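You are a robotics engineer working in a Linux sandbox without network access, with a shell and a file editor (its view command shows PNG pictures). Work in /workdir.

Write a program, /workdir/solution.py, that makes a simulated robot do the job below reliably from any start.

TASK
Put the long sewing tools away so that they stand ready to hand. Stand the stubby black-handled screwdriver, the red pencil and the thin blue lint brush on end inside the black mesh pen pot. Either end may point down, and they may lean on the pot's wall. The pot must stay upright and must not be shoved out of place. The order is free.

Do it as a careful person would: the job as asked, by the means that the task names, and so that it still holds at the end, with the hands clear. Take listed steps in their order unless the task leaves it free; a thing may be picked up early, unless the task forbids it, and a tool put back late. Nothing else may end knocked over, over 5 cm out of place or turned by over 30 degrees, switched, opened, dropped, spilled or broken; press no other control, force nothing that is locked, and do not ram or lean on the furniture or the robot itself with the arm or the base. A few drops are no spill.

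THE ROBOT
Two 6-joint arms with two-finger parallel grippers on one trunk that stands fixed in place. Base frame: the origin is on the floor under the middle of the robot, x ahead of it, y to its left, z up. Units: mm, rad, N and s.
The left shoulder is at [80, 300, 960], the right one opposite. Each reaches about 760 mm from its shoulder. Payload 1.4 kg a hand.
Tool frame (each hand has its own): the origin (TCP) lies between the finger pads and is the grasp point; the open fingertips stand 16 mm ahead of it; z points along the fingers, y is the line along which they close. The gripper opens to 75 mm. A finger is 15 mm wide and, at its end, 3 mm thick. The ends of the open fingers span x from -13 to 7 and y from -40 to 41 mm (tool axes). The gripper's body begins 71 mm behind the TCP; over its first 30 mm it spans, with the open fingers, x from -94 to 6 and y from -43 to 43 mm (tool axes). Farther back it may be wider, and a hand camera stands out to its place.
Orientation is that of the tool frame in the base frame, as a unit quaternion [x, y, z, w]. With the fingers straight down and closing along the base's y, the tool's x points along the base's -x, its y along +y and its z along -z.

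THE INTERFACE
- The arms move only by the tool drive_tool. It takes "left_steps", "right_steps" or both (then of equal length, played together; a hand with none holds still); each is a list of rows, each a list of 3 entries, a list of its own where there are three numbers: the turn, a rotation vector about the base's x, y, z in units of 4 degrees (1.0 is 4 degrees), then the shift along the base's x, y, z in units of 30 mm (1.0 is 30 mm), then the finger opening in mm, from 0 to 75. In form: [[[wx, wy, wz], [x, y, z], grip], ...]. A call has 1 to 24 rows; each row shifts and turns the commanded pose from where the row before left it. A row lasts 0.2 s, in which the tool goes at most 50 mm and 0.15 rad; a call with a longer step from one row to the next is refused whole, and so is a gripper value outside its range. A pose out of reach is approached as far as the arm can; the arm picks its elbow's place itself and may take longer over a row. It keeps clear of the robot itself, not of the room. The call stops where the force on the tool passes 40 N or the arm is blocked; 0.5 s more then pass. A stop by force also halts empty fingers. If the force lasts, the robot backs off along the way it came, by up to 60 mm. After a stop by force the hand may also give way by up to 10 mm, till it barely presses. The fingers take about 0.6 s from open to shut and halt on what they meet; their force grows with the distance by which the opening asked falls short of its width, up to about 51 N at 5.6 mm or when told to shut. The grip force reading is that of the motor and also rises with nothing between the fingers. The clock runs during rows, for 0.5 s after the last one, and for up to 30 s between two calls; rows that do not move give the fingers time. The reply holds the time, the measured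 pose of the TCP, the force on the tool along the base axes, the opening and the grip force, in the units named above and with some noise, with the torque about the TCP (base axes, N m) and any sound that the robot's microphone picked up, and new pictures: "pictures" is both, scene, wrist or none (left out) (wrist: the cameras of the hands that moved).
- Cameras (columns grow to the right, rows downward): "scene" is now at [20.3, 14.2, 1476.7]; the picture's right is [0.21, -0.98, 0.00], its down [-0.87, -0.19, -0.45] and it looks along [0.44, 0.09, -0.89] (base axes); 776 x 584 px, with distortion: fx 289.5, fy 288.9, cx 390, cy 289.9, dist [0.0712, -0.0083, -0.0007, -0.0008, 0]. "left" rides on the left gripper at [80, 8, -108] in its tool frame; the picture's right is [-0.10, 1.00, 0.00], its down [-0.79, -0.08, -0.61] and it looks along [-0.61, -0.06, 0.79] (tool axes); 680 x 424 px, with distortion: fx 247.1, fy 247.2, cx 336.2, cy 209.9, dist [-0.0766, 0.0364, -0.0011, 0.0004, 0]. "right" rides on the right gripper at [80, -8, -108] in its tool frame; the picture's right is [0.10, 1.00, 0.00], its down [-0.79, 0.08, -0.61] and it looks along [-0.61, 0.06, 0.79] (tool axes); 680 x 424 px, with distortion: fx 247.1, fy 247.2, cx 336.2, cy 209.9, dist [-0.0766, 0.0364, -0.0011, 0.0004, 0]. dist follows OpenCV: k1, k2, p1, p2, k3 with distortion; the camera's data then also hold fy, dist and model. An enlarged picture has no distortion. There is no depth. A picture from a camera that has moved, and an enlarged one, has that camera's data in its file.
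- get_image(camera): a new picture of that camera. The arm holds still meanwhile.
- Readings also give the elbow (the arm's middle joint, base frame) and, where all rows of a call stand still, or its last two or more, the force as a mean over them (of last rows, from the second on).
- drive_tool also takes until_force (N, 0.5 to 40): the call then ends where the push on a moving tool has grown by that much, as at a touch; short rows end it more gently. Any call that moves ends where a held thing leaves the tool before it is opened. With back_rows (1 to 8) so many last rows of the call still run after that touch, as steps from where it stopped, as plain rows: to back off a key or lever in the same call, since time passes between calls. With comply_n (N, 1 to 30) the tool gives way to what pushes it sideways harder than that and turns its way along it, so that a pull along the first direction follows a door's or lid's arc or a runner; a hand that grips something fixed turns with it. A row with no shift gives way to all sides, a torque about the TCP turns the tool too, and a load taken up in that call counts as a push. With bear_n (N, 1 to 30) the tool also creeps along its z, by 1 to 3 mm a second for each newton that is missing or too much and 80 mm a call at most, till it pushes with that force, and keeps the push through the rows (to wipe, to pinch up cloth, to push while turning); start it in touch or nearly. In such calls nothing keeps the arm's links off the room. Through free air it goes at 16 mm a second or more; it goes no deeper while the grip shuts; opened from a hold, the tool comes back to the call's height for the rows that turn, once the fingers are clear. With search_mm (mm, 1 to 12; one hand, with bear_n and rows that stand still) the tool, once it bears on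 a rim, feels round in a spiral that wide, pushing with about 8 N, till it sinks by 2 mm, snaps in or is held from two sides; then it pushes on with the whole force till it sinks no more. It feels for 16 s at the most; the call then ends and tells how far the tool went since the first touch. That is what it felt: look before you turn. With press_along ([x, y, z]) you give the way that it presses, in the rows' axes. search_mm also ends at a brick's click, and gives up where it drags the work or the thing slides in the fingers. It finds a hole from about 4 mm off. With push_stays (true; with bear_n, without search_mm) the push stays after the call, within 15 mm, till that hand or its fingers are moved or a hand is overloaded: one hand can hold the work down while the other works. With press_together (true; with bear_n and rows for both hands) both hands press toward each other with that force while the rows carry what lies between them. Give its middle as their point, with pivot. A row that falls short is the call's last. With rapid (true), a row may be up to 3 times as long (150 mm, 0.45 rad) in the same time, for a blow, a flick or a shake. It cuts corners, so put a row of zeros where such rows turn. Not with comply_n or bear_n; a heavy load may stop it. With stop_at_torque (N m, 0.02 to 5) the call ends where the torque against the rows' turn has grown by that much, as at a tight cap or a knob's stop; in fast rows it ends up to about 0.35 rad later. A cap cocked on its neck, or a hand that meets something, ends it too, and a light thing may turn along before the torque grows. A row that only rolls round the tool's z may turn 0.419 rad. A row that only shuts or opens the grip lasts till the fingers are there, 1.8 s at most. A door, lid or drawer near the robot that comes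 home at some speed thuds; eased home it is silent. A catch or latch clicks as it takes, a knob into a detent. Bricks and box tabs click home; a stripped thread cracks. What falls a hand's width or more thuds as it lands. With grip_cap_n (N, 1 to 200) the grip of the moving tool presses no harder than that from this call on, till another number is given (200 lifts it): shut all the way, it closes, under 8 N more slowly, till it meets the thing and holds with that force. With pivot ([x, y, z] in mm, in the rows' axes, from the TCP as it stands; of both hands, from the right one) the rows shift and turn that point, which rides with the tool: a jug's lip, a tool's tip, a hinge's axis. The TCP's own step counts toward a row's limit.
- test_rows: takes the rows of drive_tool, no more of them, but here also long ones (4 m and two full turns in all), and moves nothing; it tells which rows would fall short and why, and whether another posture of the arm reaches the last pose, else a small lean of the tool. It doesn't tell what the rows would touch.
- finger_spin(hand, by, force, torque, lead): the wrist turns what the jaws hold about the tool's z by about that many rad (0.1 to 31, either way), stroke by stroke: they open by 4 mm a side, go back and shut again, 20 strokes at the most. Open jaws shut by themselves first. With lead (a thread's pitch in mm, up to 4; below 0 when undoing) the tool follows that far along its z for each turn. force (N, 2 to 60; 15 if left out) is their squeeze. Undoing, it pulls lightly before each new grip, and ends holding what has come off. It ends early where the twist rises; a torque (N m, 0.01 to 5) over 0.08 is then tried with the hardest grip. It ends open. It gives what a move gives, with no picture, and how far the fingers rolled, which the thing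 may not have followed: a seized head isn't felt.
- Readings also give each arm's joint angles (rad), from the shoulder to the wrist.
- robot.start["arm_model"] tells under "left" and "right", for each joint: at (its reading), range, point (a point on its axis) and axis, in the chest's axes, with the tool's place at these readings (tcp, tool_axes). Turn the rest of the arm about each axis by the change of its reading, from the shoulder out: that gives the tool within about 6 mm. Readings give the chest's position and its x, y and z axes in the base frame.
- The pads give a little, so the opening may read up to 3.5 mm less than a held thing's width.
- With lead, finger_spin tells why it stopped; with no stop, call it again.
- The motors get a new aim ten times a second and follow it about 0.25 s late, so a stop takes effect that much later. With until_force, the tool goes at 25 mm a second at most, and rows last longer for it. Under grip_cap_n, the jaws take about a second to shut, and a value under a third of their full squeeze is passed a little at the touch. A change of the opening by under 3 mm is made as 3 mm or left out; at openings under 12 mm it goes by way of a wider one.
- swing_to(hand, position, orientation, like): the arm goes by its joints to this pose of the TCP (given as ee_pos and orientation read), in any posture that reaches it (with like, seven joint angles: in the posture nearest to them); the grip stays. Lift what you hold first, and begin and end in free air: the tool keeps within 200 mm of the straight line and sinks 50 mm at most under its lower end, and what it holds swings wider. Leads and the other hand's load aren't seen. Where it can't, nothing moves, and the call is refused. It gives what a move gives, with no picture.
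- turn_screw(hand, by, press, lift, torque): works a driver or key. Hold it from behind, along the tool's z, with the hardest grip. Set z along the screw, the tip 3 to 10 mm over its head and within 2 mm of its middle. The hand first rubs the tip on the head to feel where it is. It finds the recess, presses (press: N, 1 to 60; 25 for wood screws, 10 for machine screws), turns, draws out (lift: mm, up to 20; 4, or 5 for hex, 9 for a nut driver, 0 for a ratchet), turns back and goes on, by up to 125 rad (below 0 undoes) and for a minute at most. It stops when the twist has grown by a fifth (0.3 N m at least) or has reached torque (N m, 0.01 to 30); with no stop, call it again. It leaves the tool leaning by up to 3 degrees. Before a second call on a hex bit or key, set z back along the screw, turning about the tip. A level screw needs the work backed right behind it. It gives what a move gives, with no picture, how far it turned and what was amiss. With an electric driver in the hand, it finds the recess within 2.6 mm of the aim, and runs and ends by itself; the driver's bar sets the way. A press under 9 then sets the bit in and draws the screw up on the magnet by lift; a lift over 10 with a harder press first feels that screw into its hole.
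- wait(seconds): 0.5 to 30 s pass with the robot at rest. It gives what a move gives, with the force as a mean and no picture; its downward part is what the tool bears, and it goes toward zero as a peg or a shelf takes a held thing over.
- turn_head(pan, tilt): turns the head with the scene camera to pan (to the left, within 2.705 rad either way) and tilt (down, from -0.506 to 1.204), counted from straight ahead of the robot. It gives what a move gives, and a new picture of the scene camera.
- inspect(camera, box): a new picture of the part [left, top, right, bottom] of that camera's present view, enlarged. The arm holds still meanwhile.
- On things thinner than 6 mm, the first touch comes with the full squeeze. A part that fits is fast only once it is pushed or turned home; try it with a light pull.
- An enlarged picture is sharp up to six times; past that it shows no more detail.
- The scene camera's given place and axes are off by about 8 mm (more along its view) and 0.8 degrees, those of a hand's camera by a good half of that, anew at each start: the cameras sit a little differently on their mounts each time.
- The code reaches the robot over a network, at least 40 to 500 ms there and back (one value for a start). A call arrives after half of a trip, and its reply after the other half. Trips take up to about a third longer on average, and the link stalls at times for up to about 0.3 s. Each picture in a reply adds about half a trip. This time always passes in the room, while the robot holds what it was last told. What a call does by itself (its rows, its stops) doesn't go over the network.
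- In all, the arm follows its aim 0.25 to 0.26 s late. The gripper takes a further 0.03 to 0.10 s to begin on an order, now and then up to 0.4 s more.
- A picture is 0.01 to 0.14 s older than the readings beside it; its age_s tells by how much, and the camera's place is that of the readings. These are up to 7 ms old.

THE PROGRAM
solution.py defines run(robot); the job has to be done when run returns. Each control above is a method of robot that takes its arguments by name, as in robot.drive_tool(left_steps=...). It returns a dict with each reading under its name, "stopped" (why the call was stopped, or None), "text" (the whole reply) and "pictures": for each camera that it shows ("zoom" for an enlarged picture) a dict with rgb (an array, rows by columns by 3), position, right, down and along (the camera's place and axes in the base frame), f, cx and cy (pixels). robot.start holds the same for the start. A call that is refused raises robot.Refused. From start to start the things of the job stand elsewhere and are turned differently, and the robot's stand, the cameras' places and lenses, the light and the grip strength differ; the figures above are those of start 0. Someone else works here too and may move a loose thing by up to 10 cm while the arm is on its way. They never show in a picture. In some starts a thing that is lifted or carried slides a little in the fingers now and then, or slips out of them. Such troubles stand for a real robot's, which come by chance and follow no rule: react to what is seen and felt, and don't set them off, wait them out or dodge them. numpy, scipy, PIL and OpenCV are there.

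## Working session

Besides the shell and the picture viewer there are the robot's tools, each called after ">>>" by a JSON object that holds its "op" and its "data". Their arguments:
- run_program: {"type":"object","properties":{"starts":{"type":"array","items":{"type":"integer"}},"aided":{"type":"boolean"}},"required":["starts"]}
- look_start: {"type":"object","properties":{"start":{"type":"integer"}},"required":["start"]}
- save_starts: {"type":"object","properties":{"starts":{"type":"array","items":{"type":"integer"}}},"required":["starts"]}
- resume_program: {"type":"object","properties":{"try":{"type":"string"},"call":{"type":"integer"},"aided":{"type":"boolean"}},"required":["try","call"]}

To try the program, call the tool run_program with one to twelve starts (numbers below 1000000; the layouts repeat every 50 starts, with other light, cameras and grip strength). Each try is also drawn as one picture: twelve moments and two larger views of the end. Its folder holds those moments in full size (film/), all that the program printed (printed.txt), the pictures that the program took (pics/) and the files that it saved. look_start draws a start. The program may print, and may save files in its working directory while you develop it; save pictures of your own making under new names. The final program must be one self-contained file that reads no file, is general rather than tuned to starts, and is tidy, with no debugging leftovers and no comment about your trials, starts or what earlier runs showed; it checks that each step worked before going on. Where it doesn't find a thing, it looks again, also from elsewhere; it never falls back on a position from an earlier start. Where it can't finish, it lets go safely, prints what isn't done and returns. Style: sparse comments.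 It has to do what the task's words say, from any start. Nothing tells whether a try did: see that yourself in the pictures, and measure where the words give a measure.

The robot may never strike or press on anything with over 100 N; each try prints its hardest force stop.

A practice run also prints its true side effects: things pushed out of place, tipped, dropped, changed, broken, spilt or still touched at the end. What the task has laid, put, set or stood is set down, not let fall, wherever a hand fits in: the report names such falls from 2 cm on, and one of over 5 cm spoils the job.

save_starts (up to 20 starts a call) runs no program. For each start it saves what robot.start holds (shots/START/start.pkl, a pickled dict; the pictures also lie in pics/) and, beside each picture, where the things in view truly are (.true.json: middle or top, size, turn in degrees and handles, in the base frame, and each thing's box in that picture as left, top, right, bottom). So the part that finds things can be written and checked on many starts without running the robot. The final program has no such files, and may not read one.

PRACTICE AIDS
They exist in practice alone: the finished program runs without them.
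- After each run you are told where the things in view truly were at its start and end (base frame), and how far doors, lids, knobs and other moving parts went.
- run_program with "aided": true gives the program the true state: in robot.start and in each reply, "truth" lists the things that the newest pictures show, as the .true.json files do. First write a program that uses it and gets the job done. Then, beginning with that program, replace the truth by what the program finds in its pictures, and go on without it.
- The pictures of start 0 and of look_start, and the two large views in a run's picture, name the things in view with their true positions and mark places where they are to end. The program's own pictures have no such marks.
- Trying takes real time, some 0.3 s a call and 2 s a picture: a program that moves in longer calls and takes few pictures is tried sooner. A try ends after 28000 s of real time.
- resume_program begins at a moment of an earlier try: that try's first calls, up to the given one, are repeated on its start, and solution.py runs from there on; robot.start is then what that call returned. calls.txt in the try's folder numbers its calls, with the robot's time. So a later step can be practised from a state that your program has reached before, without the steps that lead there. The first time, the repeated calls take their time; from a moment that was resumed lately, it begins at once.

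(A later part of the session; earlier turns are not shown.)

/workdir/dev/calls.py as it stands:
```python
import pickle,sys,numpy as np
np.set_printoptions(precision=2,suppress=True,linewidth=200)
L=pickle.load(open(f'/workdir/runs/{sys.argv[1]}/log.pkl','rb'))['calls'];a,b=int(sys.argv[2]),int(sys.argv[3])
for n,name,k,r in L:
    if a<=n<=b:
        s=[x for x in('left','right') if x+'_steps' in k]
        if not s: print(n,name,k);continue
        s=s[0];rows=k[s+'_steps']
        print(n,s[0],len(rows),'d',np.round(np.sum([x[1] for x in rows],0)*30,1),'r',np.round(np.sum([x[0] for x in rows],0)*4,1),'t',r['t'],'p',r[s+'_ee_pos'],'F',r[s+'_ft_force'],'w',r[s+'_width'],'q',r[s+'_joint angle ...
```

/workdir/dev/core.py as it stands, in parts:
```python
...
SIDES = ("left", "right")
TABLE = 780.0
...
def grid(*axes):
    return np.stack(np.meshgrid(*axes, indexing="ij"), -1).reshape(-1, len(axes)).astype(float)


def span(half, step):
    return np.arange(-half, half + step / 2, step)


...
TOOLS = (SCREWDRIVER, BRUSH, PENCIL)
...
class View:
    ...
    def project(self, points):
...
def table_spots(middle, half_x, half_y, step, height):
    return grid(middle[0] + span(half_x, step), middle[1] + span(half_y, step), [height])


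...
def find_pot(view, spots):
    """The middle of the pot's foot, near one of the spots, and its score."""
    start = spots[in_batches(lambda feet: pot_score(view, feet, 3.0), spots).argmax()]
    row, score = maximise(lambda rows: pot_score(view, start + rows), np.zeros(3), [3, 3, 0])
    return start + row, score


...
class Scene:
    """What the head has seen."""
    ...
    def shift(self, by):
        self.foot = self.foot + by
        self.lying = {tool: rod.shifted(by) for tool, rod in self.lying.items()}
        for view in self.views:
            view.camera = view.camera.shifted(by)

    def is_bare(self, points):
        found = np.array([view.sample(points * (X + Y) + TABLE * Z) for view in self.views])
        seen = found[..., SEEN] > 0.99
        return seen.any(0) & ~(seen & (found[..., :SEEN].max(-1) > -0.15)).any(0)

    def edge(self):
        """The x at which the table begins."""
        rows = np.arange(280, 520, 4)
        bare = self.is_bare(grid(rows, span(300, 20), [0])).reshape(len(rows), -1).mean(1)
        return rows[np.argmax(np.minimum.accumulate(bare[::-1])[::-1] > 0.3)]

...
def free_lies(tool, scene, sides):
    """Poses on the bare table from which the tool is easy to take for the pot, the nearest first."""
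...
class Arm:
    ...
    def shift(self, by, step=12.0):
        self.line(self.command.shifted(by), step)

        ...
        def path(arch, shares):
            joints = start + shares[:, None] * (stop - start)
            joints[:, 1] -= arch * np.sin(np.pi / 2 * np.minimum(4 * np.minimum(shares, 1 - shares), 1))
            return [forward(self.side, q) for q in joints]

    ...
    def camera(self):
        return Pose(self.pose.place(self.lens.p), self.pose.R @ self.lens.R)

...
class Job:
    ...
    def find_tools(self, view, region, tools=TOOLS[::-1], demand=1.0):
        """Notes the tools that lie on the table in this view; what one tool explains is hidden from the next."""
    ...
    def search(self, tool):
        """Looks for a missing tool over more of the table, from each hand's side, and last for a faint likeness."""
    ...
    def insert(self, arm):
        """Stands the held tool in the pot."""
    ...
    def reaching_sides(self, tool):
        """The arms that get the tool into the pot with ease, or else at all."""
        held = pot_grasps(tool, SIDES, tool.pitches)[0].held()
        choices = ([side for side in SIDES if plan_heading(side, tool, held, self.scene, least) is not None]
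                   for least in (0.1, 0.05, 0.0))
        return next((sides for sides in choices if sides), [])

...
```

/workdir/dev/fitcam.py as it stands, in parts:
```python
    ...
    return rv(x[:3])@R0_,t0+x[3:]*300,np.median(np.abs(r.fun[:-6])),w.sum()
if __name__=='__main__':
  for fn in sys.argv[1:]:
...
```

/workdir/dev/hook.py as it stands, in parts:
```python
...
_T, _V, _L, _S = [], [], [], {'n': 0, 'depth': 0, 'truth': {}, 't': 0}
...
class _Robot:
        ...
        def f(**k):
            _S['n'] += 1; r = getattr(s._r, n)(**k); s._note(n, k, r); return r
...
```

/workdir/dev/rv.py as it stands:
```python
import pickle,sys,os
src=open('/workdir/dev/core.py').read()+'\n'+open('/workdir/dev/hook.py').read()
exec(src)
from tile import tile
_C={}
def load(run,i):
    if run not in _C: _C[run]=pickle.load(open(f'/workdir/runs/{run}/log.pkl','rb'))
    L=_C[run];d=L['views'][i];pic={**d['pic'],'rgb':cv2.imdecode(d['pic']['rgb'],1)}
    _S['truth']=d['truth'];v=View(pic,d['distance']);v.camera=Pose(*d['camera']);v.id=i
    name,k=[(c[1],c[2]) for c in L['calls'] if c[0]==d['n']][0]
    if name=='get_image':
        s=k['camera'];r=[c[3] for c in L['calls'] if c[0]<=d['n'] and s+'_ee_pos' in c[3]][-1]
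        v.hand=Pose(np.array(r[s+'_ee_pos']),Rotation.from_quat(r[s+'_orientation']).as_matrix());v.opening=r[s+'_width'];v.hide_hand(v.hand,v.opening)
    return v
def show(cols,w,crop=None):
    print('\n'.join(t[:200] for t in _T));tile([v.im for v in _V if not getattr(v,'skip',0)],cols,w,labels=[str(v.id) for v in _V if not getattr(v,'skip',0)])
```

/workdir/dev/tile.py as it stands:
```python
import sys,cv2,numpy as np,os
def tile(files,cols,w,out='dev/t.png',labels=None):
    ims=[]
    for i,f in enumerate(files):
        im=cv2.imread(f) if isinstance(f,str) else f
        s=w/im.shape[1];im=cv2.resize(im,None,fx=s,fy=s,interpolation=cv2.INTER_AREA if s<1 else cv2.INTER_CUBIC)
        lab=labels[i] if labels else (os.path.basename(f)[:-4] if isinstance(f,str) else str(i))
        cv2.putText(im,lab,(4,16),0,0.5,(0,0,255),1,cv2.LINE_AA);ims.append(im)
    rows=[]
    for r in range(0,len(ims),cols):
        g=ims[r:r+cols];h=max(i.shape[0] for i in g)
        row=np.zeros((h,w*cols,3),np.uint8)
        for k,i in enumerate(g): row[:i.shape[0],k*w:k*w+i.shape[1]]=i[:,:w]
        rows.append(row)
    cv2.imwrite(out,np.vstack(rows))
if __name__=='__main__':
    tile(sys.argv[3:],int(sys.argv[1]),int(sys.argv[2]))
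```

>>> {"op": "run_program", "data": {"starts": [5,1,20,26,14,22], "aided": true}}

```text
start 5: the program ran to its end; ended at 682 s after 426 calls; force stops 0; side effects: none; picture: runs/019_start5/film.png
truly, at the start (base frame, mm): stubby screwdriver middle [489.0, -121.0, 796.0], turned -44.0 degrees; pen pot middle [462.0, 56.0, 829.0], turned -172.0 degrees; pencil middle [558.0, 299.0, 784.0], turned 150.0 degrees; lint brush middle [619.0, -159.0, 784.0], turned -114.0 degrees; marking chalk middle [724.0, 311.0, 783.0], turned -70.0 degrees; marking chalk middle [721.0, 239.0, 783.0], turned -20.0 degrees; calico swatch middle [724.0, -183.0, 780.0], its own corners [[657.0, -131.0, 781.0], [661.0, -230.0, 780.0], [790.0, -232.0, 780.0], [785.0, -134.0, 781.0]], 100% lying open; cotton swatch middle [733.0, 97.0, 780.0], its own corners [[679.0, 162.0, 780.0], [661.0, 65.0, 782.0], [786.0, 34.0, 780.0], [804.0, 131.0, 780.0]], 100% lying open; denim swatch middle [723.0, -44.0, 781.0], its own corners [[671.0, 22.0, 781.0], [650.0, -74.0, 781.0], [774.0, -107.0, 781.0], [795.0, -11.0, 781.0]], 100% lying open
truly, at the end (base frame, mm): stubby screwdriver middle [470.0, 70.0, 831.0], turned 39.0 degrees; pen pot middle [461.0, 65.0, 829.0], turned -173.0 degrees; pencil middle [455.0, 41.0, 861.0], turned -157.0 degrees; lint brush middle [469.0, 37.0, 843.0], turned 81.0 degrees
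truly, parts that move: front machine tension dial turns from 0 (shut) to 200 (open) degrees: 80 at the start, 80 to 80 on the way, 80 at the end; front machine bobbin cover slides from 0 (shut) to 32 (open) mm: 0 at the start, 0 to 0 on the way, 0 at the end; front machine threader grip turns from 0 (shut) to 10 (open) degrees: -0 at the start, -0 to -0 on the way, -0 at the end; front machine needle bar slides from 0 (shut) to 32 (open) mm: 0 at the start, 0 to 0 on the way, 0 at the end; front machine stitch dial turns from 0 (shut) to 180 (open) degrees: 0 at the start, 0 to 0 on the way, 0 at the end; front machine presser foot slides from 0 (shut) to 9 (open) mm: -0 at the start, -0 to -0 on the way, -0 at the end; tweezers leg turns from 0 (shut) to 3 (open) degrees: -0 at the start, -0 to -0 on the way, -0 at the end
Trying again: the screwdriver may have been moved
Trying again: the pencil is not in the fingers
All three tools stand in the pot.

start 1: the program ran to its end; ended at 558 s after 370 calls; force stops 0; side effects: none; picture: runs/019_start1/film.png
truly, at the start (base frame, mm): stubby screwdriver middle [471.0, -261.0, 796.0], turned -167.0 degrees; pen pot middle [487.0, 118.0, 829.0], turned 53.0 degrees; pencil middle [584.0, 270.0, 784.0], turned 62.0 degrees; lint brush middle [500.0, -125.0, 784.0], turned -23.0 degrees; marking chalk middle [724.0, 311.0, 783.0], turned -70.0 degrees; marking chalk middle [721.0, 239.0, 783.0], turned -20.0 degrees; calico swatch middle [724.0, -183.0, 780.0], its own corners [[657.0, -131.0, 781.0], [661.0, -230.0, 780.0], [790.0, -232.0, 780.0], [785.0, -134.0, 781.0]], 100% lying open; cotton swatch middle [733.0, 97.0, 780.0], its own corners [[679.0, 162.0, 780.0], [661.0, 65.0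, 782.0], [786.0, 34.0, 780.0], [804.0, 131.0, 780.0]], 100% lying open; denim swatch middle [723.0, -44.0, 781.0], its own corners [[671.0, 22.0, 781.0], [650.0, -74.0, 781.0], [774.0, -107.0, 781.0], [795.0, -11.0, 781.0]], 100% lying open
truly, at the end (base frame, mm): stubby screwdriver middle [499.0, 143.0, 832.0], turned 98.0 degrees; pen pot middle [495.0, 128.0, 829.0], turned 53.0 degrees; pencil middle [504.0, 110.0, 858.0], turned -24.0 degrees; lint brush middle [496.0, 128.0, 834.0], turned -108.0 degrees
truly, parts that move: front machine threader grip turns from 0 (shut) to 10 (open) degrees: -0 at the start, -0 to -0 on the way, -0 at the end; front machine needle bar slides from 0 (shut) to 32 (open) mm: 0 at the start, 0 to 0 on the way, 0 at the end; front machine needle clamp screw turns from 0 (shut) to 180 (open) degrees: 0 at the start, 0 to 0 on the way, 0 at the end; front machine presser foot slides from 0 (shut) to 9 (open) mm: -0 at the start, -0 to -0 on the way, -0 at the end; front machine bobbin cover slides from 0 (shut) to 32 (open) mm: 0 at the start, 0 to 0 on the way, 0 at the end; front machine needle threader slides from 0 (shut) to 34 (open) mm: -0 at the start, -0 to -0 on the way, -0 at the end; tweezers leg turns from 0 (shut) to 3 (open) degrees: -0 at the start, -0 to -0 on the way, -0 at the end; front machine reverse lever slides from 0 (shut) to 13 (open) mm: -0 at the start, -0 to -0 on the way, -0 at the end
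Trying again: the screwdriver may have been moved
Trying again: the screwdriver is not in the fingers
All three tools stand in the pot.

start 20: the program ran to its end; ended at 649 s after 395 calls; force stops 0; side effects: none; picture: runs/019_start20/film.png
truly, at the start (base frame, mm): stubby screwdriver middle [454.0, -129.0, 796.0], turned 98.0 degrees; pen pot middle [490.0, 110.0, 829.0], turned 159.0 degrees; pencil middle [555.0, 269.0, 784.0], turned -127.0 degrees; lint brush middle [600.0, -116.0, 784.0], turned 123.0 degrees; marking chalk middle [724.0, 311.0, 783.0], turned -70.0 degrees; marking chalk middle [721.0, 239.0, 783.0], turned -20.0 degrees; calico swatch middle [724.0, -183.0, 780.0], its own corners [[657.0, -131.0, 781.0], [661.0, -230.0, 780.0], [790.0, -232.0, 780.0], [785.0, -134.0, 781.0]], 100% lying open; cotton swatch middle [733.0, 97.0, 780.0], its own corners [[679.0, 162.0, 780.0], [661.0, 65.0, 782.0], [786.0, 34.0, 780.0], [804.0, 131.0, 780.0]], 100% lying open; denim swatch middle [723.0, -44.0, 781.0], its own corners [[671.0, 22.0, 781.0], [650.0, -74.0, 781.0], [774.0, -107.0, 781.0], [795.0, -11.0, 781.0]], 100% lying open
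truly, at the end (base frame, mm): stubby screwdriver middle [501.0, 128.0, 832.0], turned 93.0 degrees; pen pot middle [495.0, 115.0, 829.0], turned 158.0 degrees; pencil middle [518.0, 106.0, 862.0], turned 0.0 degrees; lint brush middle [486.0, 118.0, 835.0], turned -103.0 degrees; front machine tension dial middle [858.0, -512.0, 1073.0], turned to 80.0 degrees (shut 0.0, open 200.0)
truly, parts that move: front machine take-up lever slides from 0 (shut) to 46 (open) mm: 0 at the start, 0 to 0 on the way, 0 at the end; front machine tension dial turns from 0 (shut) to 200 (open) degrees: 80 at the start, 80 to 80 on the way, 80 at the end; front machine bobbin cover slides from 0 (shut) to 32 (open) mm: 0 at the start, 0 to 0 on the way, 0 at the end; front machine threader grip turns from 0 (shut) to 10 (open) degrees: -0 at the start, -0 to -0 on the way, -0 at the end; front machine needle bar slides from 0 (shut) to 32 (open) mm: 0 at the start, 0 to 0 on the way, 0 at the end; front machine presser foot slides from 0 (shut) to 9 (open) mm: -0 at the start, -0 to -0 on the way, -0 at the end; tweezers leg turns from 0 (shut) to 3 (open) degrees: -0 at the start, -0 to -0 on the way, -0 at the end; front machine stitch length dial turns from 0 (shut) to 120 (open) degrees: 40 at the start, 40 to 40 on the way, 40 at the end
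Trying again: the screwdriver is not in the fingers
All three tools stand in the pot.

start 26: the program ran to its end; ended at 479 s after 295 calls; force stops 0; side effects: none; picture: runs/019_start26/film.png
truly, at the start (base frame, mm): stubby screwdriver middle [659.0, -91.0, 796.0], turned 122.0 degrees; pen pot middle [499.0, 25.0, 829.0], turned 61.0 degrees; pencil middle [626.0, 211.0, 784.0], turned -115.0 degrees; lint brush middle [606.0, -213.0, 784.0], turned -166.0 degrees; marking chalk middle [771.0, 289.0, 783.0], turned -20.0 degrees; marking chalk middle [774.0, 361.0, 783.0], turned -70.0 degrees; calico swatch middle [774.0, -133.0, 780.0], its own corners [[707.0, -81.0, 781.0], [711.0, -180.0, 780.0], [840.0, -182.0, 780.0], [835.0, -84.0, 781.0]], 100% lying open; cotton swatch middle [783.0, 147.0, 780.0], its own corners [[729.0, 212.0, 780.0], [711.0, 115.0, 782.0], [836.0, 84.0, 780.0], [854.0, 181.0, 780.0]], 100% lying open
truly, at the end (base frame, mm): stubby screwdriver middle [506.0, 51.0, 829.0], turned 68.0 degrees; pen pot middle [503.0, 28.0, 829.0], turned 61.0 degrees; pencil middle [520.0, 20.0, 870.0], turned 91.0 degrees; lint brush middle [505.0, 27.0, 834.0], turned -107.0 degrees
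truly, parts that move: front machine bobbin cover slides from 0 (shut) to 32 (open) mm: 0 at the start, 0 to 0 on the way, 0 at the end; front machine threader grip turns from 0 (shut) to 10 (open) degrees: -0 at the start, -0 to -0 on the way, -0 at the end; front machine needle bar slides from 0 (shut) to 32 (open) mm: 0 at the start, 0 to 0 on the way, 0 at the end; front machine presser foot slides from 0 (shut) to 9 (open) mm: -0 at the start, -0 to -0 on the way, -0 at the end; front machine tension dial turns from 0 (shut) to 200 (open) degrees: 80 at the start, 80 to 80 on the way, 80 at the end; tweezers leg turns from 0 (shut) to 3 (open) degrees: -0 at the start, -0 to -0 on the way, -0 at the end; front machine needle threader slides from 0 (shut) to 34 (open) mm: -0 at the start, -0 to -0 on the way, -0 at the end; front machine reverse lever slides from 0 (shut) to 13 (open) mm: -0 at the start, -0 to -0 on the way, -0 at the end
All three tools stand in the pot.

start 14: the program ran to its end; ended at 638 s after 203 calls; force stops 0; side effects: none; picture: runs/019_start14/film.png
truly, at the start (base frame, mm): stubby screwdriver middle [488.0, -309.0, 796.0], turned 153.0 degrees; pen pot middle [488.0, -48.0, 829.0], turned -32.0 degrees; pencil middle [543.0, 178.0, 784.0], turned 28.0 degrees; lint brush middle [603.0, -207.0, 784.0], turned -30.0 degrees; marking chalk middle [774.0, 261.0, 783.0], turned -70.0 degrees; marking chalk middle [771.0, 189.0, 783.0], turned -20.0 degrees
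truly, at the end (base frame, mm): stubby screwdriver middle [488.0, -309.0, 796.0], turned 153.0 degrees; pen pot middle [488.0, -48.0, 829.0], turned -32.0 degrees; pencil middle [518.0, 264.0, 784.0], turned 37.0 degrees; lint brush middle [526.0, -467.0, 784.0], turned -59.0 degrees
truly, parts that move: front machine threader grip turns from 0 (shut) to 10 (open) degrees: -0 at the start, -0 to -0 on the way, -0 at the end; front machine needle bar slides from 0 (shut) to 32 (open) mm: 0 at the start, 0 to 0 on the way, 0 at the end; front machine presser foot slides from 0 (shut) to 9 (open) mm: -0 at the start, -0 to -0 on the way, -0 at the end; tweezers leg turns from 0 (shut) to 3 (open) degrees: -0 at the start, -0 to -0 on the way, -0 at the end; front machine tension dial turns from 0 (shut) to 200 (open) degrees: 80 at the start, 80 to 80 on the way, 80 at the end; front machine bobbin cover slides from 0 (shut) to 32 (open) mm: 0 at the start, 0 to 0 on the way, 0 at the end; front machine presser foot lever turns from 0 (shut) to 62 (open) degrees: -0 at the start, -0 to -0 on the way, -0 at the end; front machine reverse lever slides from 0 (shut) to 13 (open) mm: -0 at the start, -0 to -0 on the way, -0 at the end
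Trying again: no hand reaches the screwdriver and the pot
Trying again: no hand reaches the screwdriver and the pot
Trying again: no hand reaches the screwdriver and the pot
Trying again: no hand reaches the screwdriver and the pot
Trying again: no hand reaches the screwdriver and the pot
Trying again: no hand reaches the screwdriver and the pot
Trying again: no hand reaches the screwdriver and the pot
Trying again: no hand reaches the screwdriver and the pot
Trying again: no hand reaches the screwdriver and the pot
Trying again: no hand reaches the screwdriver and the pot
Trying again: no hand reaches the screwdriver and the pot
Trying again: no hand reaches the screwdriver and the pot
Trying again: the lint brush may have been moved
Trying again: the lint brush may have been moved
Trying again: no hand reaches the lint brush and the pot
Trying again: no hand reaches the lint brush and the pot
Trying again: no hand reaches the lint brush and the pot
Trying again: no hand reaches the lint brush and the pot
Trying again: no hand reaches the lint brush and the pot
Trying again: no hand reaches the lint brush and the pot
Trying again: no hand reaches the pencil and the pot
Trying again: no hand reaches the pencil and the pot
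Trying again: no hand reaches the pencil and the pot
Trying again: no hand reaches the pencil and the pot
Trying again: no hand reaches the pencil and the pot
Trying again: no hand reaches the pencil and the pot
Trying again: no hand reaches the pencil and the pot
Trying again: no hand reaches the pencil and the pot
Trying again: no hand reaches the pencil and the pot
Trying again: no hand reaches the pencil and the pot
Not done: the screwdriver is not seen to stand in the pot.
Not done: the lint brush is not seen to stand in the pot.
Not done: the pencil is not seen to stand in the pot.

start 22: the program ran to its end; ended at 451 s after 288 calls; force stops 0; side effects: none; picture: runs/019_start22/film.png
truly, at the start (base frame, mm): stubby screwdriver middle [428.0, -263.0, 796.0], turned -41.0 degrees; pen pot middle [510.0, -15.0, 829.0], turned -92.0 degrees; pencil middle [471.0, 272.0, 784.0], turned 117.0 degrees; lint brush middle [589.0, -109.0, 784.0], turned -81.0 degrees; marking chalk middle [724.0, 311.0, 783.0], turned -70.0 degrees; marking chalk middle [721.0, 239.0, 783.0], turned -20.0 degrees; calico swatch middle [724.0, -183.0, 780.0], its own corners [[657.0, -131.0, 781.0], [661.0, -230.0, 780.0], [790.0, -232.0, 780.0], [785.0, -134.0, 781.0]], 100% lying open; cotton swatch middle [733.0, 97.0, 780.0], its own corners [[679.0, 162.0, 780.0], [661.0, 65.0, 782.0], [786.0, 34.0, 780.0], [804.0, 131.0, 780.0]], 100% lying open; denim swatch middle [723.0, -44.0, 781.0], its own corners [[671.0, 22.0, 781.0], [650.0, -74.0, 781.0], [774.0, -107.0, 781.0], [795.0, -11.0, 781.0]], 100% lying open
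truly, at the end (base frame, mm): stubby screwdriver middle [518.0, 8.0, 832.0], turned 69.0 degrees; pen pot middle [515.0, -7.0, 829.0], turned -93.0 degrees; pencil middle [489.0, 9.0, 868.0], turned 116.0 degrees; lint brush middle [516.0, -8.0, 834.0], turned -121.0 degrees
truly, parts that move: front machine bobbin cover slides from 0 (shut) to 32 (open) mm: 0 at the start, 0 to 0 on the way, 0 at the end; front machine threader grip turns from 0 (shut) to 10 (open) degrees: -0 at the start, -0 to -0 on the way, -0 at the end; front machine needle bar slides from 0 (shut) to 32 (open) mm: 0 at the start, 0 to 0 on the way, 0 at the end; front machine presser foot slides from 0 (shut) to 9 (open) mm: -0 at the start, -0 to -0 on the way, -0 at the end; front machine tension dial turns from 0 (shut) to 200 (open) degrees: 80 at the start, 80 to 80 on the way, 80 at the end; tweezers leg turns from 0 (shut) to 3 (open) degrees: -0 at the start, -0 to -0 on the way, -0 at the end; front machine stitch dial turns from 0 (shut) to 180 (open) degrees: 0 at the start, 0 to 0 on the way, 0 at the end; front machine stitch length dial turns from 0 (shut) to 120 (open) degrees: 40 at the start, 40 to 40 on the way, 40 at the end
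Trying again: the pencil is not in the fingers
All three tools stand in the pot.
```

```bash
cd /workdir; cut -c1-200 runs/019_start14/trace.txt | grep -vE "^\[[0-9]+\] (side|mount|entry)" | head -12; python3 dev/tile.py 2 776 runs/019_start14/v0{3,4}.jpg
```

```text
[6] find_lying v3 pencil [535.9 191.7 783.6] yaw 28 tilt 90 score 87.8 q 0.94 1.00  true [543.0, 178.0, 784.0] yaw 28.0 tilt 0
[6] find_lying v4 lint brush [ 598.2 -193.6  783.6] yaw -29 tilt 88 score 58.5 q 0.95 1.00  true [603.0, -207.0, 784.0] yaw -30.0 tilt 0
[6] find_lying v4 screwdriver [ 475.8 -291.9  797.5] yaw 152 tilt 88 score 36.9 q 0.82 1.00  true [488.0, -309.0, 796.0] yaw 153.0 tilt 0
[6] SHIFT screwdriver None None
[6] SETBACK no hand reaches the screwdriver and the pot
[8] find_lying v5 pencil [535.9 191.7 783.6] yaw 28 tilt 90 score 87.7 q 0.94 1.00  true [543.0, 178.0, 784.0] yaw 28.0 tilt 0
[8] find_lying v6 lint brush [ 598.2 -193.6  783.6] yaw -29 tilt 88 score 58.6 q 0.95 1.00  true [603.0, -207.0, 784.0] yaw -30.0 tilt 0
[8] find_lying v6 screwdriver [ 476.1 -292.   797.2] yaw 153 tilt 89 score 37.0 q 0.82 1.00  true [488.0, -309.0, 796.0] yaw 153.0 tilt 0
[8] SHIFT screwdriver None None
[8] SETBACK no hand reaches the screwdriver and the pot
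[10] find_lying v7 pencil [536.  191.8 783.6] yaw 28 tilt 90 score 87.7 q 0.94 1.00  true [543.0, 178.0, 784.0] yaw 28.0 tilt 0
[10] find_lying v8 lint brush [ 598.2 -193.5  783.6] yaw -29 tilt 88 score 58.6 q 0.95 1.00  true [603.0, -207.0, 784.0] yaw -30.0 tilt 0
```

View /workdir/dev/t.png

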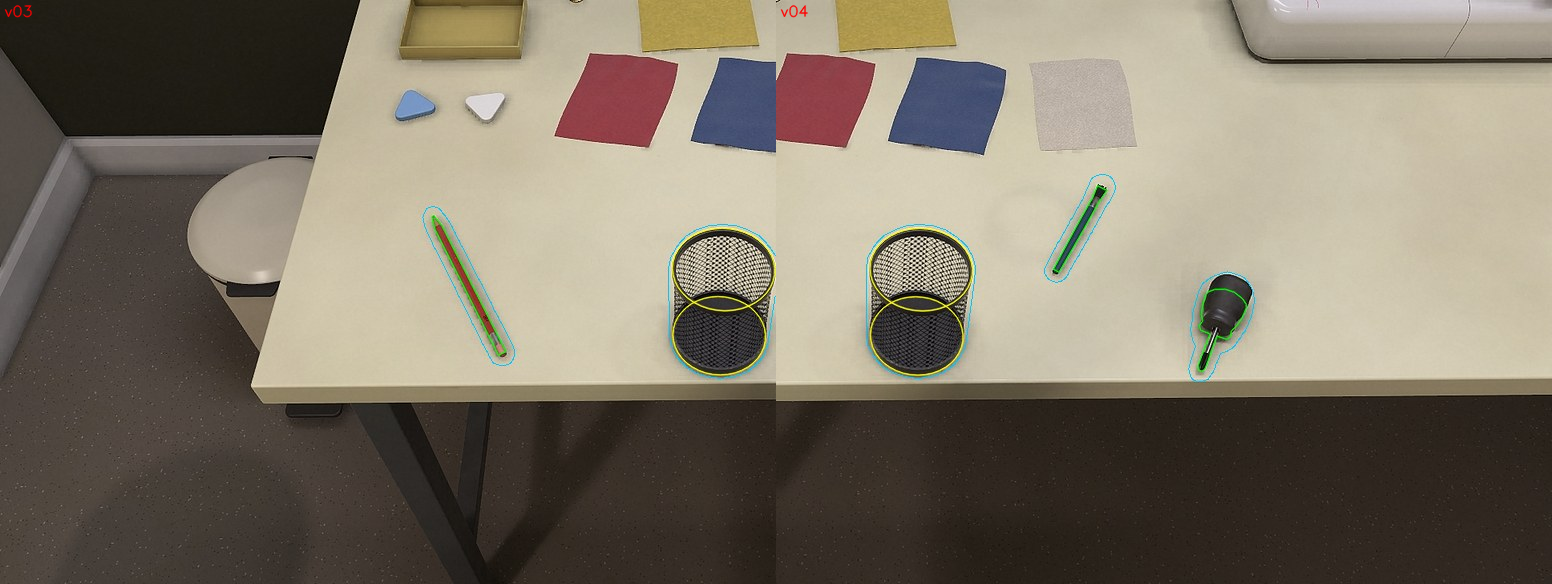

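```bash
cd /workdir && cat > dev/t22.py <<'EOF'
import sys;sys.path.insert(0,'dev')
from rv import *
import rv
def scene(run,ids):
    views=[load(run,i) for i in ids];region=[525,0],235,450
    foot,_=max((find_pot(view, table_spots(*region, 5, TABLE)) for view in views), key=lambda f: f[1])
    job=Job.__new__(Job);job.scene=Scene(views,foot,{});job.inserted={}
    for v in views: job.find_tools(v,region)
    return job
if __name__=='__main__':
    job=scene('019_start14',(3,4));sc=job.scene
    print(sc.foot,sc.edge(),sc.views[0].camera.p)
    for t in TOOLS:
        s=job.reaching_sides(t);print(t.name,s,len(list(itertools.islice(free_lies(t,sc,s or SIDES),300))))
    rows=np.arange(380,760,20)
    for x in rows[::-1]: print(x,''.join('.' if b else '#' for b in sc.is_bare(grid([x],-span(460,8),[0]))))
EOF
python3 dev/t22.py
```

```text
[481.3 -36.7 780. ] 416 [  32.9    0.  1488. ]
screwdriver ['left', 'right'] 4
lint brush ['left', 'right'] 0
pencil ['left', 'right'] 0
740 #############..............................#############....#############...........................................
720 .#.....#####...............................############.....#############...........................................
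700 .####.######.........................................................###............................................
680 ####................................................................................................................
660 ##..................................................................................###.............................
640 ...................................................................................####.............................
620 ............................##....................................................###...............................
600 ............................###.............................######...............###................................
580 #............................####.........................###########..........####.................................
560 ##.............................###.......................#############........###...................................
540 ######..........................####.....................############.........##................####................
520 #######...........................###....................############.........................#######...............
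500 #########..........................###...................############........................#######................
480 ###########.........................####.................###########.........................#####..................
460 #############.........................###.................#########.........................###.....................
440 #############................................................###............................##......................
420 ##############.............................................####################.............########################
400 ####################################################################################################################
380 ####################################################################################################################
```

```bash
cd /workdir && cat > dev/t23.py <<'EOF'
import sys;sys.path.insert(0,'dev')
from t22 import *
for run in ('019_start14','019_start22','019_start26','019_start5','017_start0','019_start1'):
    job=scene(run,(3,4));sc=job.scene;t=np.array(rv._S['truth']['pen pot']['centre']);v=sc.views[0]
    sc.shift((t-sc.foot)*(X+Y));e=sc.edge()
    xs=np.arange(e-8,e+40,3);px=v.project(grid(xs,[t[1]+75],[TABLE])).round().astype(int)
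    print(run,'pot',t[:2],'chalk',rv._S['truth']['marking chalk']['centre'][0],'edge',e,' '.join(f'{x}:{int(v.image[p[1],p[0]].max())}' for x,p in zip(xs,px)))
EOF
python3 dev/t23.py
```

```text
019_start14 pot [488. -48.] chalk 771.0 edge 424 416:41 419:40 422:40 425:130 428:131 431:133 434:134 437:133 440:206 443:206 446:206 449:206 452:208 455:208 458:208 461:208
019_start22 pot [510. -15.] chalk 721.0 edge 384 376:45 379:48 382:127 385:126 388:128 391:128 394:192 397:207 400:206 403:207 406:207 409:206 412:207 415:206 418:206 421:208
019_start26 pot [499.  25.] chalk 774.0 edge 428 420:55 423:56 426:134 429:143 432:143 435:146 438:146 441:204 444:236 447:229 450:228 453:228 456:223 459:222 462:224 465:221
019_start5 pot [462.  56.] chalk 721.0 edge 372 364:102 367:104 370:103 373:102 376:252 379:251 382:250 385:254 388:254 391:254 394:254 397:254 400:254 403:253 406:254 409:254
017_start0 pot [579.  34.] chalk 774.0 edge 424 416:73 419:75 422:76 425:176 428:173 431:177 434:177 437:178 440:225 443:254 446:254 449:254 452:254 455:254 458:254 461:254
019_start1 pot [487. 118.] chalk 721.0 edge 380 372:60 375:150 378:181 381:180 384:181 387:181 390:254 393:254 396:254 399:254 402:254 405:254 408:254 411:254 414:254 417:253
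```

```bash
cd /workdir && for s in 5 1 20 22; do echo == $s; grep -E "STOPPED|SETBACK|POT GRASP|SHIFT|picked|grip 0|SOUND" runs/019_start$s/trace.txt | cut -c1-130 | grep -B4 -A0 "not in the fingers"; n=$(grep "not in the fingers" runs/019_start$s/trace.txt | head -1 | sed 's/\[\([0-9]*\)\].*/\1/'); python3 dev/calls.py 019_start$s $((n-2)) $n | cut -c1-150; grep -A6 "not in the fingers" runs/019_start$s/trace.txt | grep -E "find_lying" | cut -c1-170; done
```

```text
== 5
[267] grip 0.00 -> 5.70
[268] picked [ 3.4  0.  12.6] -22 plan [ 4.9  0.  12.6] offset [10.   2.6] w 5.70
[291] POT GRASP pencil Grasp left s54 w-1 p25 l0 room 0.38 gap 158.18
[351] grip 0.00 -> 0.00
[352] SETBACK the pencil is not in the fingers
350 get_image {'camera': 'left'}
351 l 2 d [0. 0. 0.] r [0. 0. 0.] t 556.6 p [457.1, 276.8, 793.6] F [-5.1, 1.6, 7.0] w 0.0 q [-0.215, 0.586, 0.0, 2.039, 0.374, 1.138, 1.892] 
352 l 7 d [ 0.  0. 60.] r [0. 0. 0.] t 558.9 p [454.7, 277.0, 835.4] F [-0.3, 0.5, -1.2] w 0.0 q [-0.211, 0.473, 0.0, 1.995, 0.543, 1.155, 1.894] 
== 1
[9] SETBACK the screwdriver may have been moved
[12] SHIFT screwdriver Grasp right s-27 w1 p-18 l0 ([480.0, -220.0], -105, np.float64(0.32), 155)
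[29] grip 0.00 -> 35.10
[30] STOPPED stopped in row 7 (right hand): the held thing left the tool; the commanded pose is now the measured one
[30] SETBACK the screwdriver is not in the fingers
28 get_image {'camera': 'right'}
29 r 2 d [0. 0. 0.] r [0. 0. 0.] t 61.4 p [522.4, -329.1, 791.7] F [1.7, 0.9, 7.5] w 35.1 q [-0.065, 0.773, 0.0, 1.515, 0.531, 1.541, -0.096] 
30 r 7 d [ 0.  0. 60.] r [0. 0. 0.] t 64.2 p [513.3, -328.8, 826.7] F [2.8, -0.3, 1.6] w 4.3 q [-0.066, 0.717, 0.0, 1.456, 0.688, 1.541, -0.094] STOP
[35] find_lying v10 pencil [565.5 270.6 783.6] yaw 64 tilt 90 score 93.7 q 0.93 1.00  true [584.0, 270.0, 784.0] yaw 62.0 tilt 0
[35] find_lying v11 lint brush [ 488.9 -125.4  783.6] yaw -22 tilt 90 score 63.8 q 0.94 1.00  true [500.0, -125.0, 784.0] yaw -23.0 tilt 0
[35] find_lying v11 screwdriver [ 484.6 -332.1  793.8] yaw -172 tilt 85 score 27.5 q 0.60 1.00  true [490.0, -333.0, 796.0] yaw -172.0 tilt 0
== 20
[7] POT GRASP screwdriver Grasp right s31 w-1 p22 l7 room 0.22 gap 24.69
[22] grip 0.00 -> 5.50
[23] STOPPED stopped in row 7 (right hand): the held thing left the tool; the commanded pose is now the measured one
[23] SETBACK the screwdriver is not in the fingers
21 get_image {'camera': 'right'}
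22 r 2 d [0. 0. 0.] r [0. 0. 0.] t 42.8 p [442.7, -90.0, 797.7] F [-1.9, 0.1, 4.6] w 5.5 q [0.721, 1.054, 0.0, 1.1, 1.141, 1.965, -0.871] 
23 r 7 d [ 0.  0. 60.] r [0. 0. 0.] t 45.2 p [441.4, -94.0, 829.9] F [-0.5, 0.1, -0.3] w 0.0 q [0.714, 1.012, 0.0, 1.051, 1.253, 1.96, -0.873] STOP
[28] find_lying v7 pencil [548.5 271.  783.6] yaw -127 tilt 90 score 85.6 q 0.90 1.00  true [555.0, 269.0, 784.0] yaw -127.0 tilt 0
[28] find_lying v8 lint brush [ 593.6 -110.6  783.6] yaw 124 tilt 87 score 67.1 q 0.89 1.00  true [600.0, -116.0, 784.0] yaw 123.0 tilt 0
[28] find_lying v8 screwdriver [ 442.5 -125.9  795.2] yaw 98 tilt 88 score 21.9 q 0.48 1.00  true [450.0, -133.0, 796.0] yaw 96.0 tilt 0
== 22
[119] picked [36.9  0.  31.8] 29 plan [38.3  0.  31.8] offset [2.  2.8] w 6.10
[162] POT GRASP pencil Grasp left s54 w-1 p25 l0 room 0.36 gap 244.59
[177] grip 0.00 -> 6.10
[178] STOPPED stopped in row 6 (left hand): the held thing left the tool; the commanded pose is now the measured one
[178] SETBACK the pencil is not in the fingers
176 get_image {'camera': 'left'}
177 l 2 d [0. 0. 0.] r [0. 0. 0.] t 292.1 p [449.0, 325.0, 798.5] F [-3.2, -1.3, 5.8] w 6.1 q [-0.354, 0.606, 0.0, 1.97, 0.496, 1.122, 1.73] 
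178 l 7 d [ 0.  0. 60.] r [0. 0. 0.] t 294.4 p [440.6, 323.8, 829.9] F [-0.6, 0.5, 0.4] w 0.0 q [-0.353, 0.518, 0.0, 1.946, 0.642, 1.138, 1.73] STOP
```

```bash
cd /workdir && awk -F'[][]' '$2>=280 && $2<=375' runs/019_start5/trace.txt | cut -c1-200 | grep -vE "\] (side|entry)"; ls runs/019_start5/v*.jpg | wc -l
```

```text
[281] lower True at [461.5 259.8 775.8] off [ 1.5 -0.2] to 755.00 tips 775.80 F 10.00
[282] grip 32.00 -> 31.50
[286] find_pot v58 [465.8  68.  780. ] 0.31
[286] find_pot v59 [465.3  66.8 780. ] 0.18
[287] find_pot v60 [465.1  67.7 780. ] 0.29
[291] standing [60, 62, 64] screwdriver score 26.58 [12.7 17.7 49.2] lean 16 [8, -1, 19] ERR [ 3.7 12.7 -1.8]
[291] standing [60, 62, 64] lint brush score 58.94 [  8.6 -23.4  62.5] lean 7 [3, 24, 32] ERR [ 0.6  2.6 -0.5]
[291] find_lying v58 pencil [473.1 261.5 783.6] yaw 114 tilt 90 score 105.3 q 0.90 1.00  true [469.0, 256.0, 784.0] yaw 115.0 tilt 108
[291] POT GRASP pencil Grasp left s54 w-1 p25 l0 room 0.38 gap 158.18
[294] mount v65 [-8.7 -0.9  1.2] 0.46
[294] find_lying v65 pencil [472.7 256.8 781.7] yaw 119 tilt 90 score 66.0 q 0.65 0.96  true [469.0, 256.0, 784.0] yaw 115.0 tilt 108
[305] lower True at [445.9 303.4 779.7] off [-0.6 -0.6] to 755.00 tips 779.56 F 7.60
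[306] fit_lying v66 pencil [478.  247.8 783.2] yaw 119 tilt 86 score 16.6 q 0.34 0.72 moved [ 5.4 -9.   0. ] [ 3.5  2.  -0.5] 
[320] lower True at [453.1 295.3 779.9] off [ 0.5 -0.1] to 755.00 tips 779.57 F 10.10
[321] fit_lying v67 pencil [482.4 239.  783.2] yaw 119 tilt 86 score 22.3 q 0.40 0.72 moved [ 4.4 -8.7  0. ] [-0.8 -0.4  0.1] 
[334] lower True at [457.1 286.3 779.8] off [ 0.7 -0.1] to 755.00 tips 779.45 F 6.40
[335] fit_lying v68 pencil [487.6 228.1 783.1] yaw 119 tilt 88 score 26.7 q 0.45 0.70 moved [  5.1 -10.9   0. ] [-1.2 -0.7  0.2] 
[349] lower True at [461.7 275.3 779. ] off [ 0.5 -0.2] to 755.00 tips 778.75 F 8.00
[350] fit_lying v69 pencil [491.  220.  782.4] yaw 119 tilt 89 score 29.9 q 0.46 0.72 moved [ 3.5 -8.2  0. ] [-1.2 -0.6 -0.3] 
[351] grip 0.00 -> 0.00
[352] SETBACK the pencil is not in the fingers
[356] find_pot v70 [465.7  66.5 780. ] 0.31
[356] find_pot v71 [465.2  65.2 780. ] 0.18
[357] find_pot v72 [464.9  66.2 780. ] 0.29
[361] standing [72, 74, 76] screwdriver score 25.74 [10.9 13.2 48.2] lean 20 [9, 0, 17] ERR [ 1.9  8.2 -2.8]
[361] standing [72, 74, 76] lint brush score 61.43 [  8.7 -25.3  62.9] lean 3 [3, 27, 32] ERR [ 0.7  0.7 -0.1]
[361] find_lying v70 pencil [502.5 184.3 783.6] yaw 115 tilt 90 score 105.4 q 0.94 0.96  true [500.0, 180.0, 784.0] yaw 115.0 tilt 108
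[361] POT GRASP pencil Grasp left s54 w-1 p25 l0 room 0.12 gap 84.23
[364] mount v77 [-9.2 -0.9  2. ] 0.51
[364] find_lying v77 pencil [501.8 183.4 782.6] yaw 119 tilt 86 score 62.0 q 0.63 0.96  true [500.0, 180.0, 784.0] yaw 115.0 tilt 108
[375] lower True at [475.9 230.2 778.2] off [ 0.4 -0.3] to 755.00 tips 778.22 F 7.20
93
```

```bash
cd /workdir && python3 dev/tile.py 3 520 runs/019_start5/v{65,66,67,69,60,62}.jpg; grep -E "pencil" runs/019_start5/trace.txt | sed -n 1,200p | cut -c1-150 | awk -F'[][]' '$2>=375' | head; python3 - <<'EOF'
import pickle
L=pickle.load(open('runs/019_start5/log.pkl','rb'))['calls']
for n,name,k,r in L:
    if n in(294,306,321,335,350,365,376) and r.get('truth'): print(n,[t['centre'] for t in r['truth'] if t['name']=='pencil'])
EOF
```

```text
[376] fit_lying v78 pencil [506.2 185.2 781.8] yaw 119 tilt 90 score 62.3 q 0.75 0.79 moved [4.3 1.8 0. ] [-3.3 -1.8 -0.5] 
[426] standing [88, 90, 92] pencil score 61.82 [ -4.6 -20.7  79.9] lean 28 [-2, 38, 26] ERR [ 1.4  3.3 -1.1]
294 [[469.0, 256.0, 784.0]]
306 [[500.0, 180.0, 784.0]]
321 [[500.0, 180.0, 784.0]]
335 [[500.0, 180.0, 784.0]]
350 [[500.0, 180.0, 784.0]]
365 [[500.0, 180.0, 784.0]]
376 [[500.0, 180.0, 784.0]]
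```

View /workdir/dev/t.png

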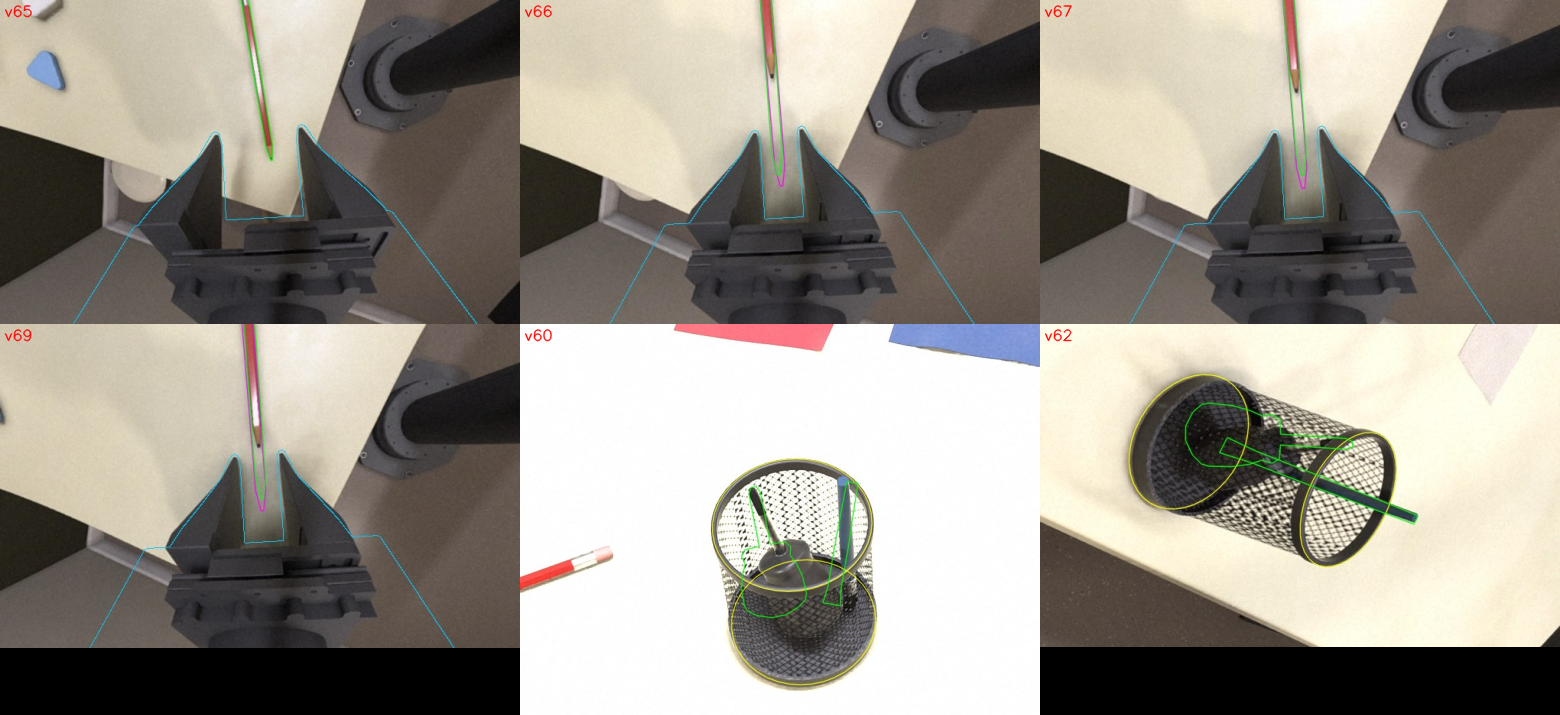

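```bash
cd /workdir && cat > dev/pot.py <<'EOF'
import pickle,sys,re,numpy as np
for run in sys.argv[1:]:
    L=pickle.load(open(f'runs/{run}/log.pkl','rb'))['calls'];T=open(f'runs/{run}/trace.txt').read().split('\n');last=None;ln=0;print('==',run)
    for n,name,k,r in L:
        p=[t['centre'] for t in r.get('truth') or [] if t['name']=='pen pot']
        if p:
            p=np.array(p[0])
            if last is not None and np.abs(p-last).max()>=2:
                print(f'  pot moved {p-last} between {ln} and {n}')
                for t in T:
                    m=re.match(r'\[(\d+)\] (lower|carried|entry|line_up|reach|STOP)',t)
                    if m and ln<=int(m[1])<=n: print('     ',t[:150])
            last,ln=p,n
EOF
python3 dev/pot.py 019_start1 019_start5 019_start22 019_start20 019_start26
```

```text
== 019_start1
  pot moved [3. 3. 0.] between 121 and 122
  pot moved [2. 2. 0.] between 242 and 243
== 019_start5
  pot moved [0. 2. 0.] between 92 and 93
  pot moved [0. 4. 0.] between 93 and 94
== 019_start22
  pot moved [0. 2. 0.] between 49 and 50
  pot moved [1. 3. 0.] between 50 and 51
  pot moved [2. 2. 0.] between 56 and 57
      [57] lower True at [512.1   5.6 790.3] off [5.1 4.9] to 786.72 tips 854.70 F 4.30
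== 019_start20
  pot moved [3. 2. 0.] between 81 and 82
      [82] lower True at [496.4 127.  798. ] off [7.2 6.5] to 793.68 tips 866.86 F 3.80
== 019_start26
  pot moved [2. 2. 0.] between 101 and 102
```

```bash
cd /workdir && cat > dev/ins.py <<'EOF'
import pickle,sys,re,numpy as np
np.set_printoptions(precision=0,suppress=True)
N={'screwdriver':'stubby screwdriver','lint brush':'lint brush','pencil':'pencil'}
for run in sys.argv[1:]:
    L={c[0]:c for c in pickle.load(open(f'runs/{run}/log.pkl','rb'))['calls']};T=open(f'runs/{run}/trace.txt').read().split('\n');tool=None;out=[]
    def tr(n,name):
        for m in range(n,-1,-1):
            for t in L[m][3].get('truth') or []:
                if t['name']==name: return np.array(t['centre']),t['tilt']
    for t in T:
        m=re.match(r'\[(\d+)\] (.*)',t)
        if not m: continue
        n,s=int(m[1]),m[2]
        if s.startswith('POT GRASP'): tool=[k for k in N if k in s][0];errs=[];low=[];n0=None
        if s.startswith('carried'): errs.append(s.split('ERR')[1].strip()+s.split('score')[1][:3])
        if s.startswith('entry'): e=re.search(r'slant (\S+ \+ \S+) lean (\S+) spot (\[.*?\]).*room (\S+)',s)
        if s.startswith('line_up'): n0=n;low=[]
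        if s.startswith('lower') and tool and n0: low.append(s.split()[1][0])
        if s.startswith('grip') and tool and n0:
            c0,_=tr(n-1,N[tool]);c1,tl=tr(n+1,N[tool]);p0,_=tr(n0,'pen pot');p1,_=tr(n+1,'pen pot')
            print(run[4:].ljust(8),tool[:6].ljust(6),' '.join(errs).ljust(44),f'sl{e[1].replace(" ","")} ln{e[2]} r{e[4]} spot{e[3][:-5]}]'.ljust(44),''.join(low),'rel',(c0-p1)[:2],f'z{c0[2]:.0f}>{c1[2]:.0f}','pot',(p1-p0)[:2]);tool=None
EOF
python3 dev/ins.py 017_start0 017_start27 019_start{1,5,20,22,26}
```

```text
start0   screwd [2.  2.6 4.2] 31 [1.8 3.1 7. ] 23 [1.7 3.4 5.6] 26 [2.  2.8 6.2] 25 sl56+7 ln14 r0.17 spot[2. 2]                 FT rel [7. 7.] z832>832 pot [2. 1.]
start0   lint b [ 1.2 -1.3  2.3] 43 [ 1.4 -2.3  0.8] 40      sl65+0 ln0 r0.25 spot[-20.  -8. ]            FF rel [-19.  -7.] z844>843 pot [0. 0.]
start0   pencil [-0.4 -2.1  1.3] 55 [-0.1 -2.3  0.4] 55      sl76+0 ln7 r0.51 spot[-16.  20. ]            FF rel [-14.  13.] z872>855 pot [0. 0.]
start27  screwd [-3.3 -2.2  6.3] 30 [-2.9 -1.5  7.9] 25      sl52+7 ln14 r0.29 spot[0. 4]                 FT rel [ 9. 14.] z830>829 pot [3. 1.]
start27  lint b [-0.3 -0.3  1.4] 45 [ 0.1 -0.3  1. ] 46      sl70+0 ln7 r0.41 spot[ -8. -16. ]            FF rel [ -5. -10.] z843>835 pot [0. 0.]
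start27  pencil [ 0.2 -0.7 -0.6] 52 [1.  0.3 0.4] 49         sl65+0 ln0 r0.23 spot[  4. -20. ]            FF rel [ -3. -23.] z872>857 pot [0. 0.]
start1   screwd [ 2.1 -1.2  0.7] 18 [ 1.5 -0.5  2.7] 15      sl46+14 ln10 r0.12 spot[0. 4]                FT rel [ 4. 11.] z832>832 pot [5. 4.]
start1   lint b [ 1.2 -1.4  3.4] 40 [ 0.6 -0.5  4.4] 36 [ 1.3 -0.8  1.9] 41 [ 1.5 -1.3  1.4] 31 sl49+21 ln14 r0.20 spot[-12. -12. ]          FT rel [-9.  0.] z842>834 pot [3. 6.]
start1   pencil [ 1.8 -1.1 18.9] 43 [ 3.5 -3.  24.6] 47 [ 0.2 -0.6  4.5] 54 [-0.3 -0.4  1.4] 52 sl76+0 ln12 r0.64 spot[-24.  -4. ]           FF rel [ -9. -17.] z869>858 pot [0. 0.]
start5   screwd [3.  1.3 0.5] 24 [ 3.9 -2.7  1.6] 17         sl48+0 ln18 r0.21 spot[-6.  0.]              FF rel [-2.  9.] z831>831 pot [0. 6.]
start5   lint b [-0.1 -1.2  1. ] 39 [ 0.4 -0.3 -0.1] 35      sl63+0 ln0 r0.45 spot[  8. -20. ]            FF rel [  5. -26.] z843>843 pot [-1.  3.]
start5   pencil [ 0.3 -1.3  4.4] 37 [-0.5 -0.7  3.5] 38      sl61+0 ln0 r0.69 spot[24. -8.]               FF rel [ 20. -11.] z870>861 pot [0. 0.]
start20  screwd [0.9 4.4 4.8] 21 [0.8 4.6 7.2] 18            sl58+7 ln14 r0.27 spot[2. 6]                 FT rel [6. 8.] z832>832 pot [5. 5.]
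start20  lint b [ 0.6 -0.1  2.8] 39 [0.5 0.5 1.8] 35         sl53+14 ln7 r0.32 spot[-12. -16. ]           FF rel [-14. -13.] z843>835 pot [0. 0.]
start20  pencil [0.1 1.9 3.7] 38 [-0.2  1.1  0.2] 44         sl64+0 ln0 r0.69 spot[  0. -20. ]            FF rel [  1. -20.] z871>926 pot [0. 0.]
start20  pencil [-0.6  1.8  0.9] 43 [-0.8  1.4 -0. ] 49      sl76+0 ln12 r0.72 spot[ -4. -12. ]           FF rel [  8. -26.] z870>862 pot [0. 0.]
start22  screwd [2.9 1.9 1.1] 24 [3.1 0.9 4.7] 20            sl55+0 ln14 r0.36 spot[0. 8]                 FT rel [ 4. 10.] z832>832 pot [5. 8.]
start22  lint b [ 0.3  1.  -0.4] 42 [-0.3  1.   1.1] 39      sl57+0 ln7 r0.35 spot[-12. -16. ]            FF rel [-11.  -8.] z844>834 pot [0. 0.]
start22  pencil [-0.4  0.4 24. ] 39 [ 0.4 -0.  24.1] 46 [ 0.1 -0.1 25.3] 45 [-0.1  0.5  0.9] 41 [-0.1  0.7  2.5] 42 sl67+0 ln0 r0.53 spot[-20.  -4. ]            FF rel [-22.  -5.] z870>868 pot [0. 0.]
start26  screwd [-0.1 -3.6  7. ] 30 [-0.2 -2.2  8.8] 27      sl56+0 ln14 r0.28 spot[-2.  6.]              FT rel [ 4. 18.] z830>829 pot [4. 3.]
start26  lint b [ 1.  -0.9  0.3] 46 [ 0.8 -1.7  1.8] 44      sl57+7 ln7 r0.29 spot[ -4. -20. ]            FF rel [  1. -16.] z844>834 pot [0. 0.]
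start26  pencil [ 0.1 -1.   1.3] 51 [ 0.4 -1.1  1.7] 52      sl70+0 ln0 r0.49 spot[ 16. -12. ]            FF rel [19. -6.] z870>870 pot [0. 0.]
```

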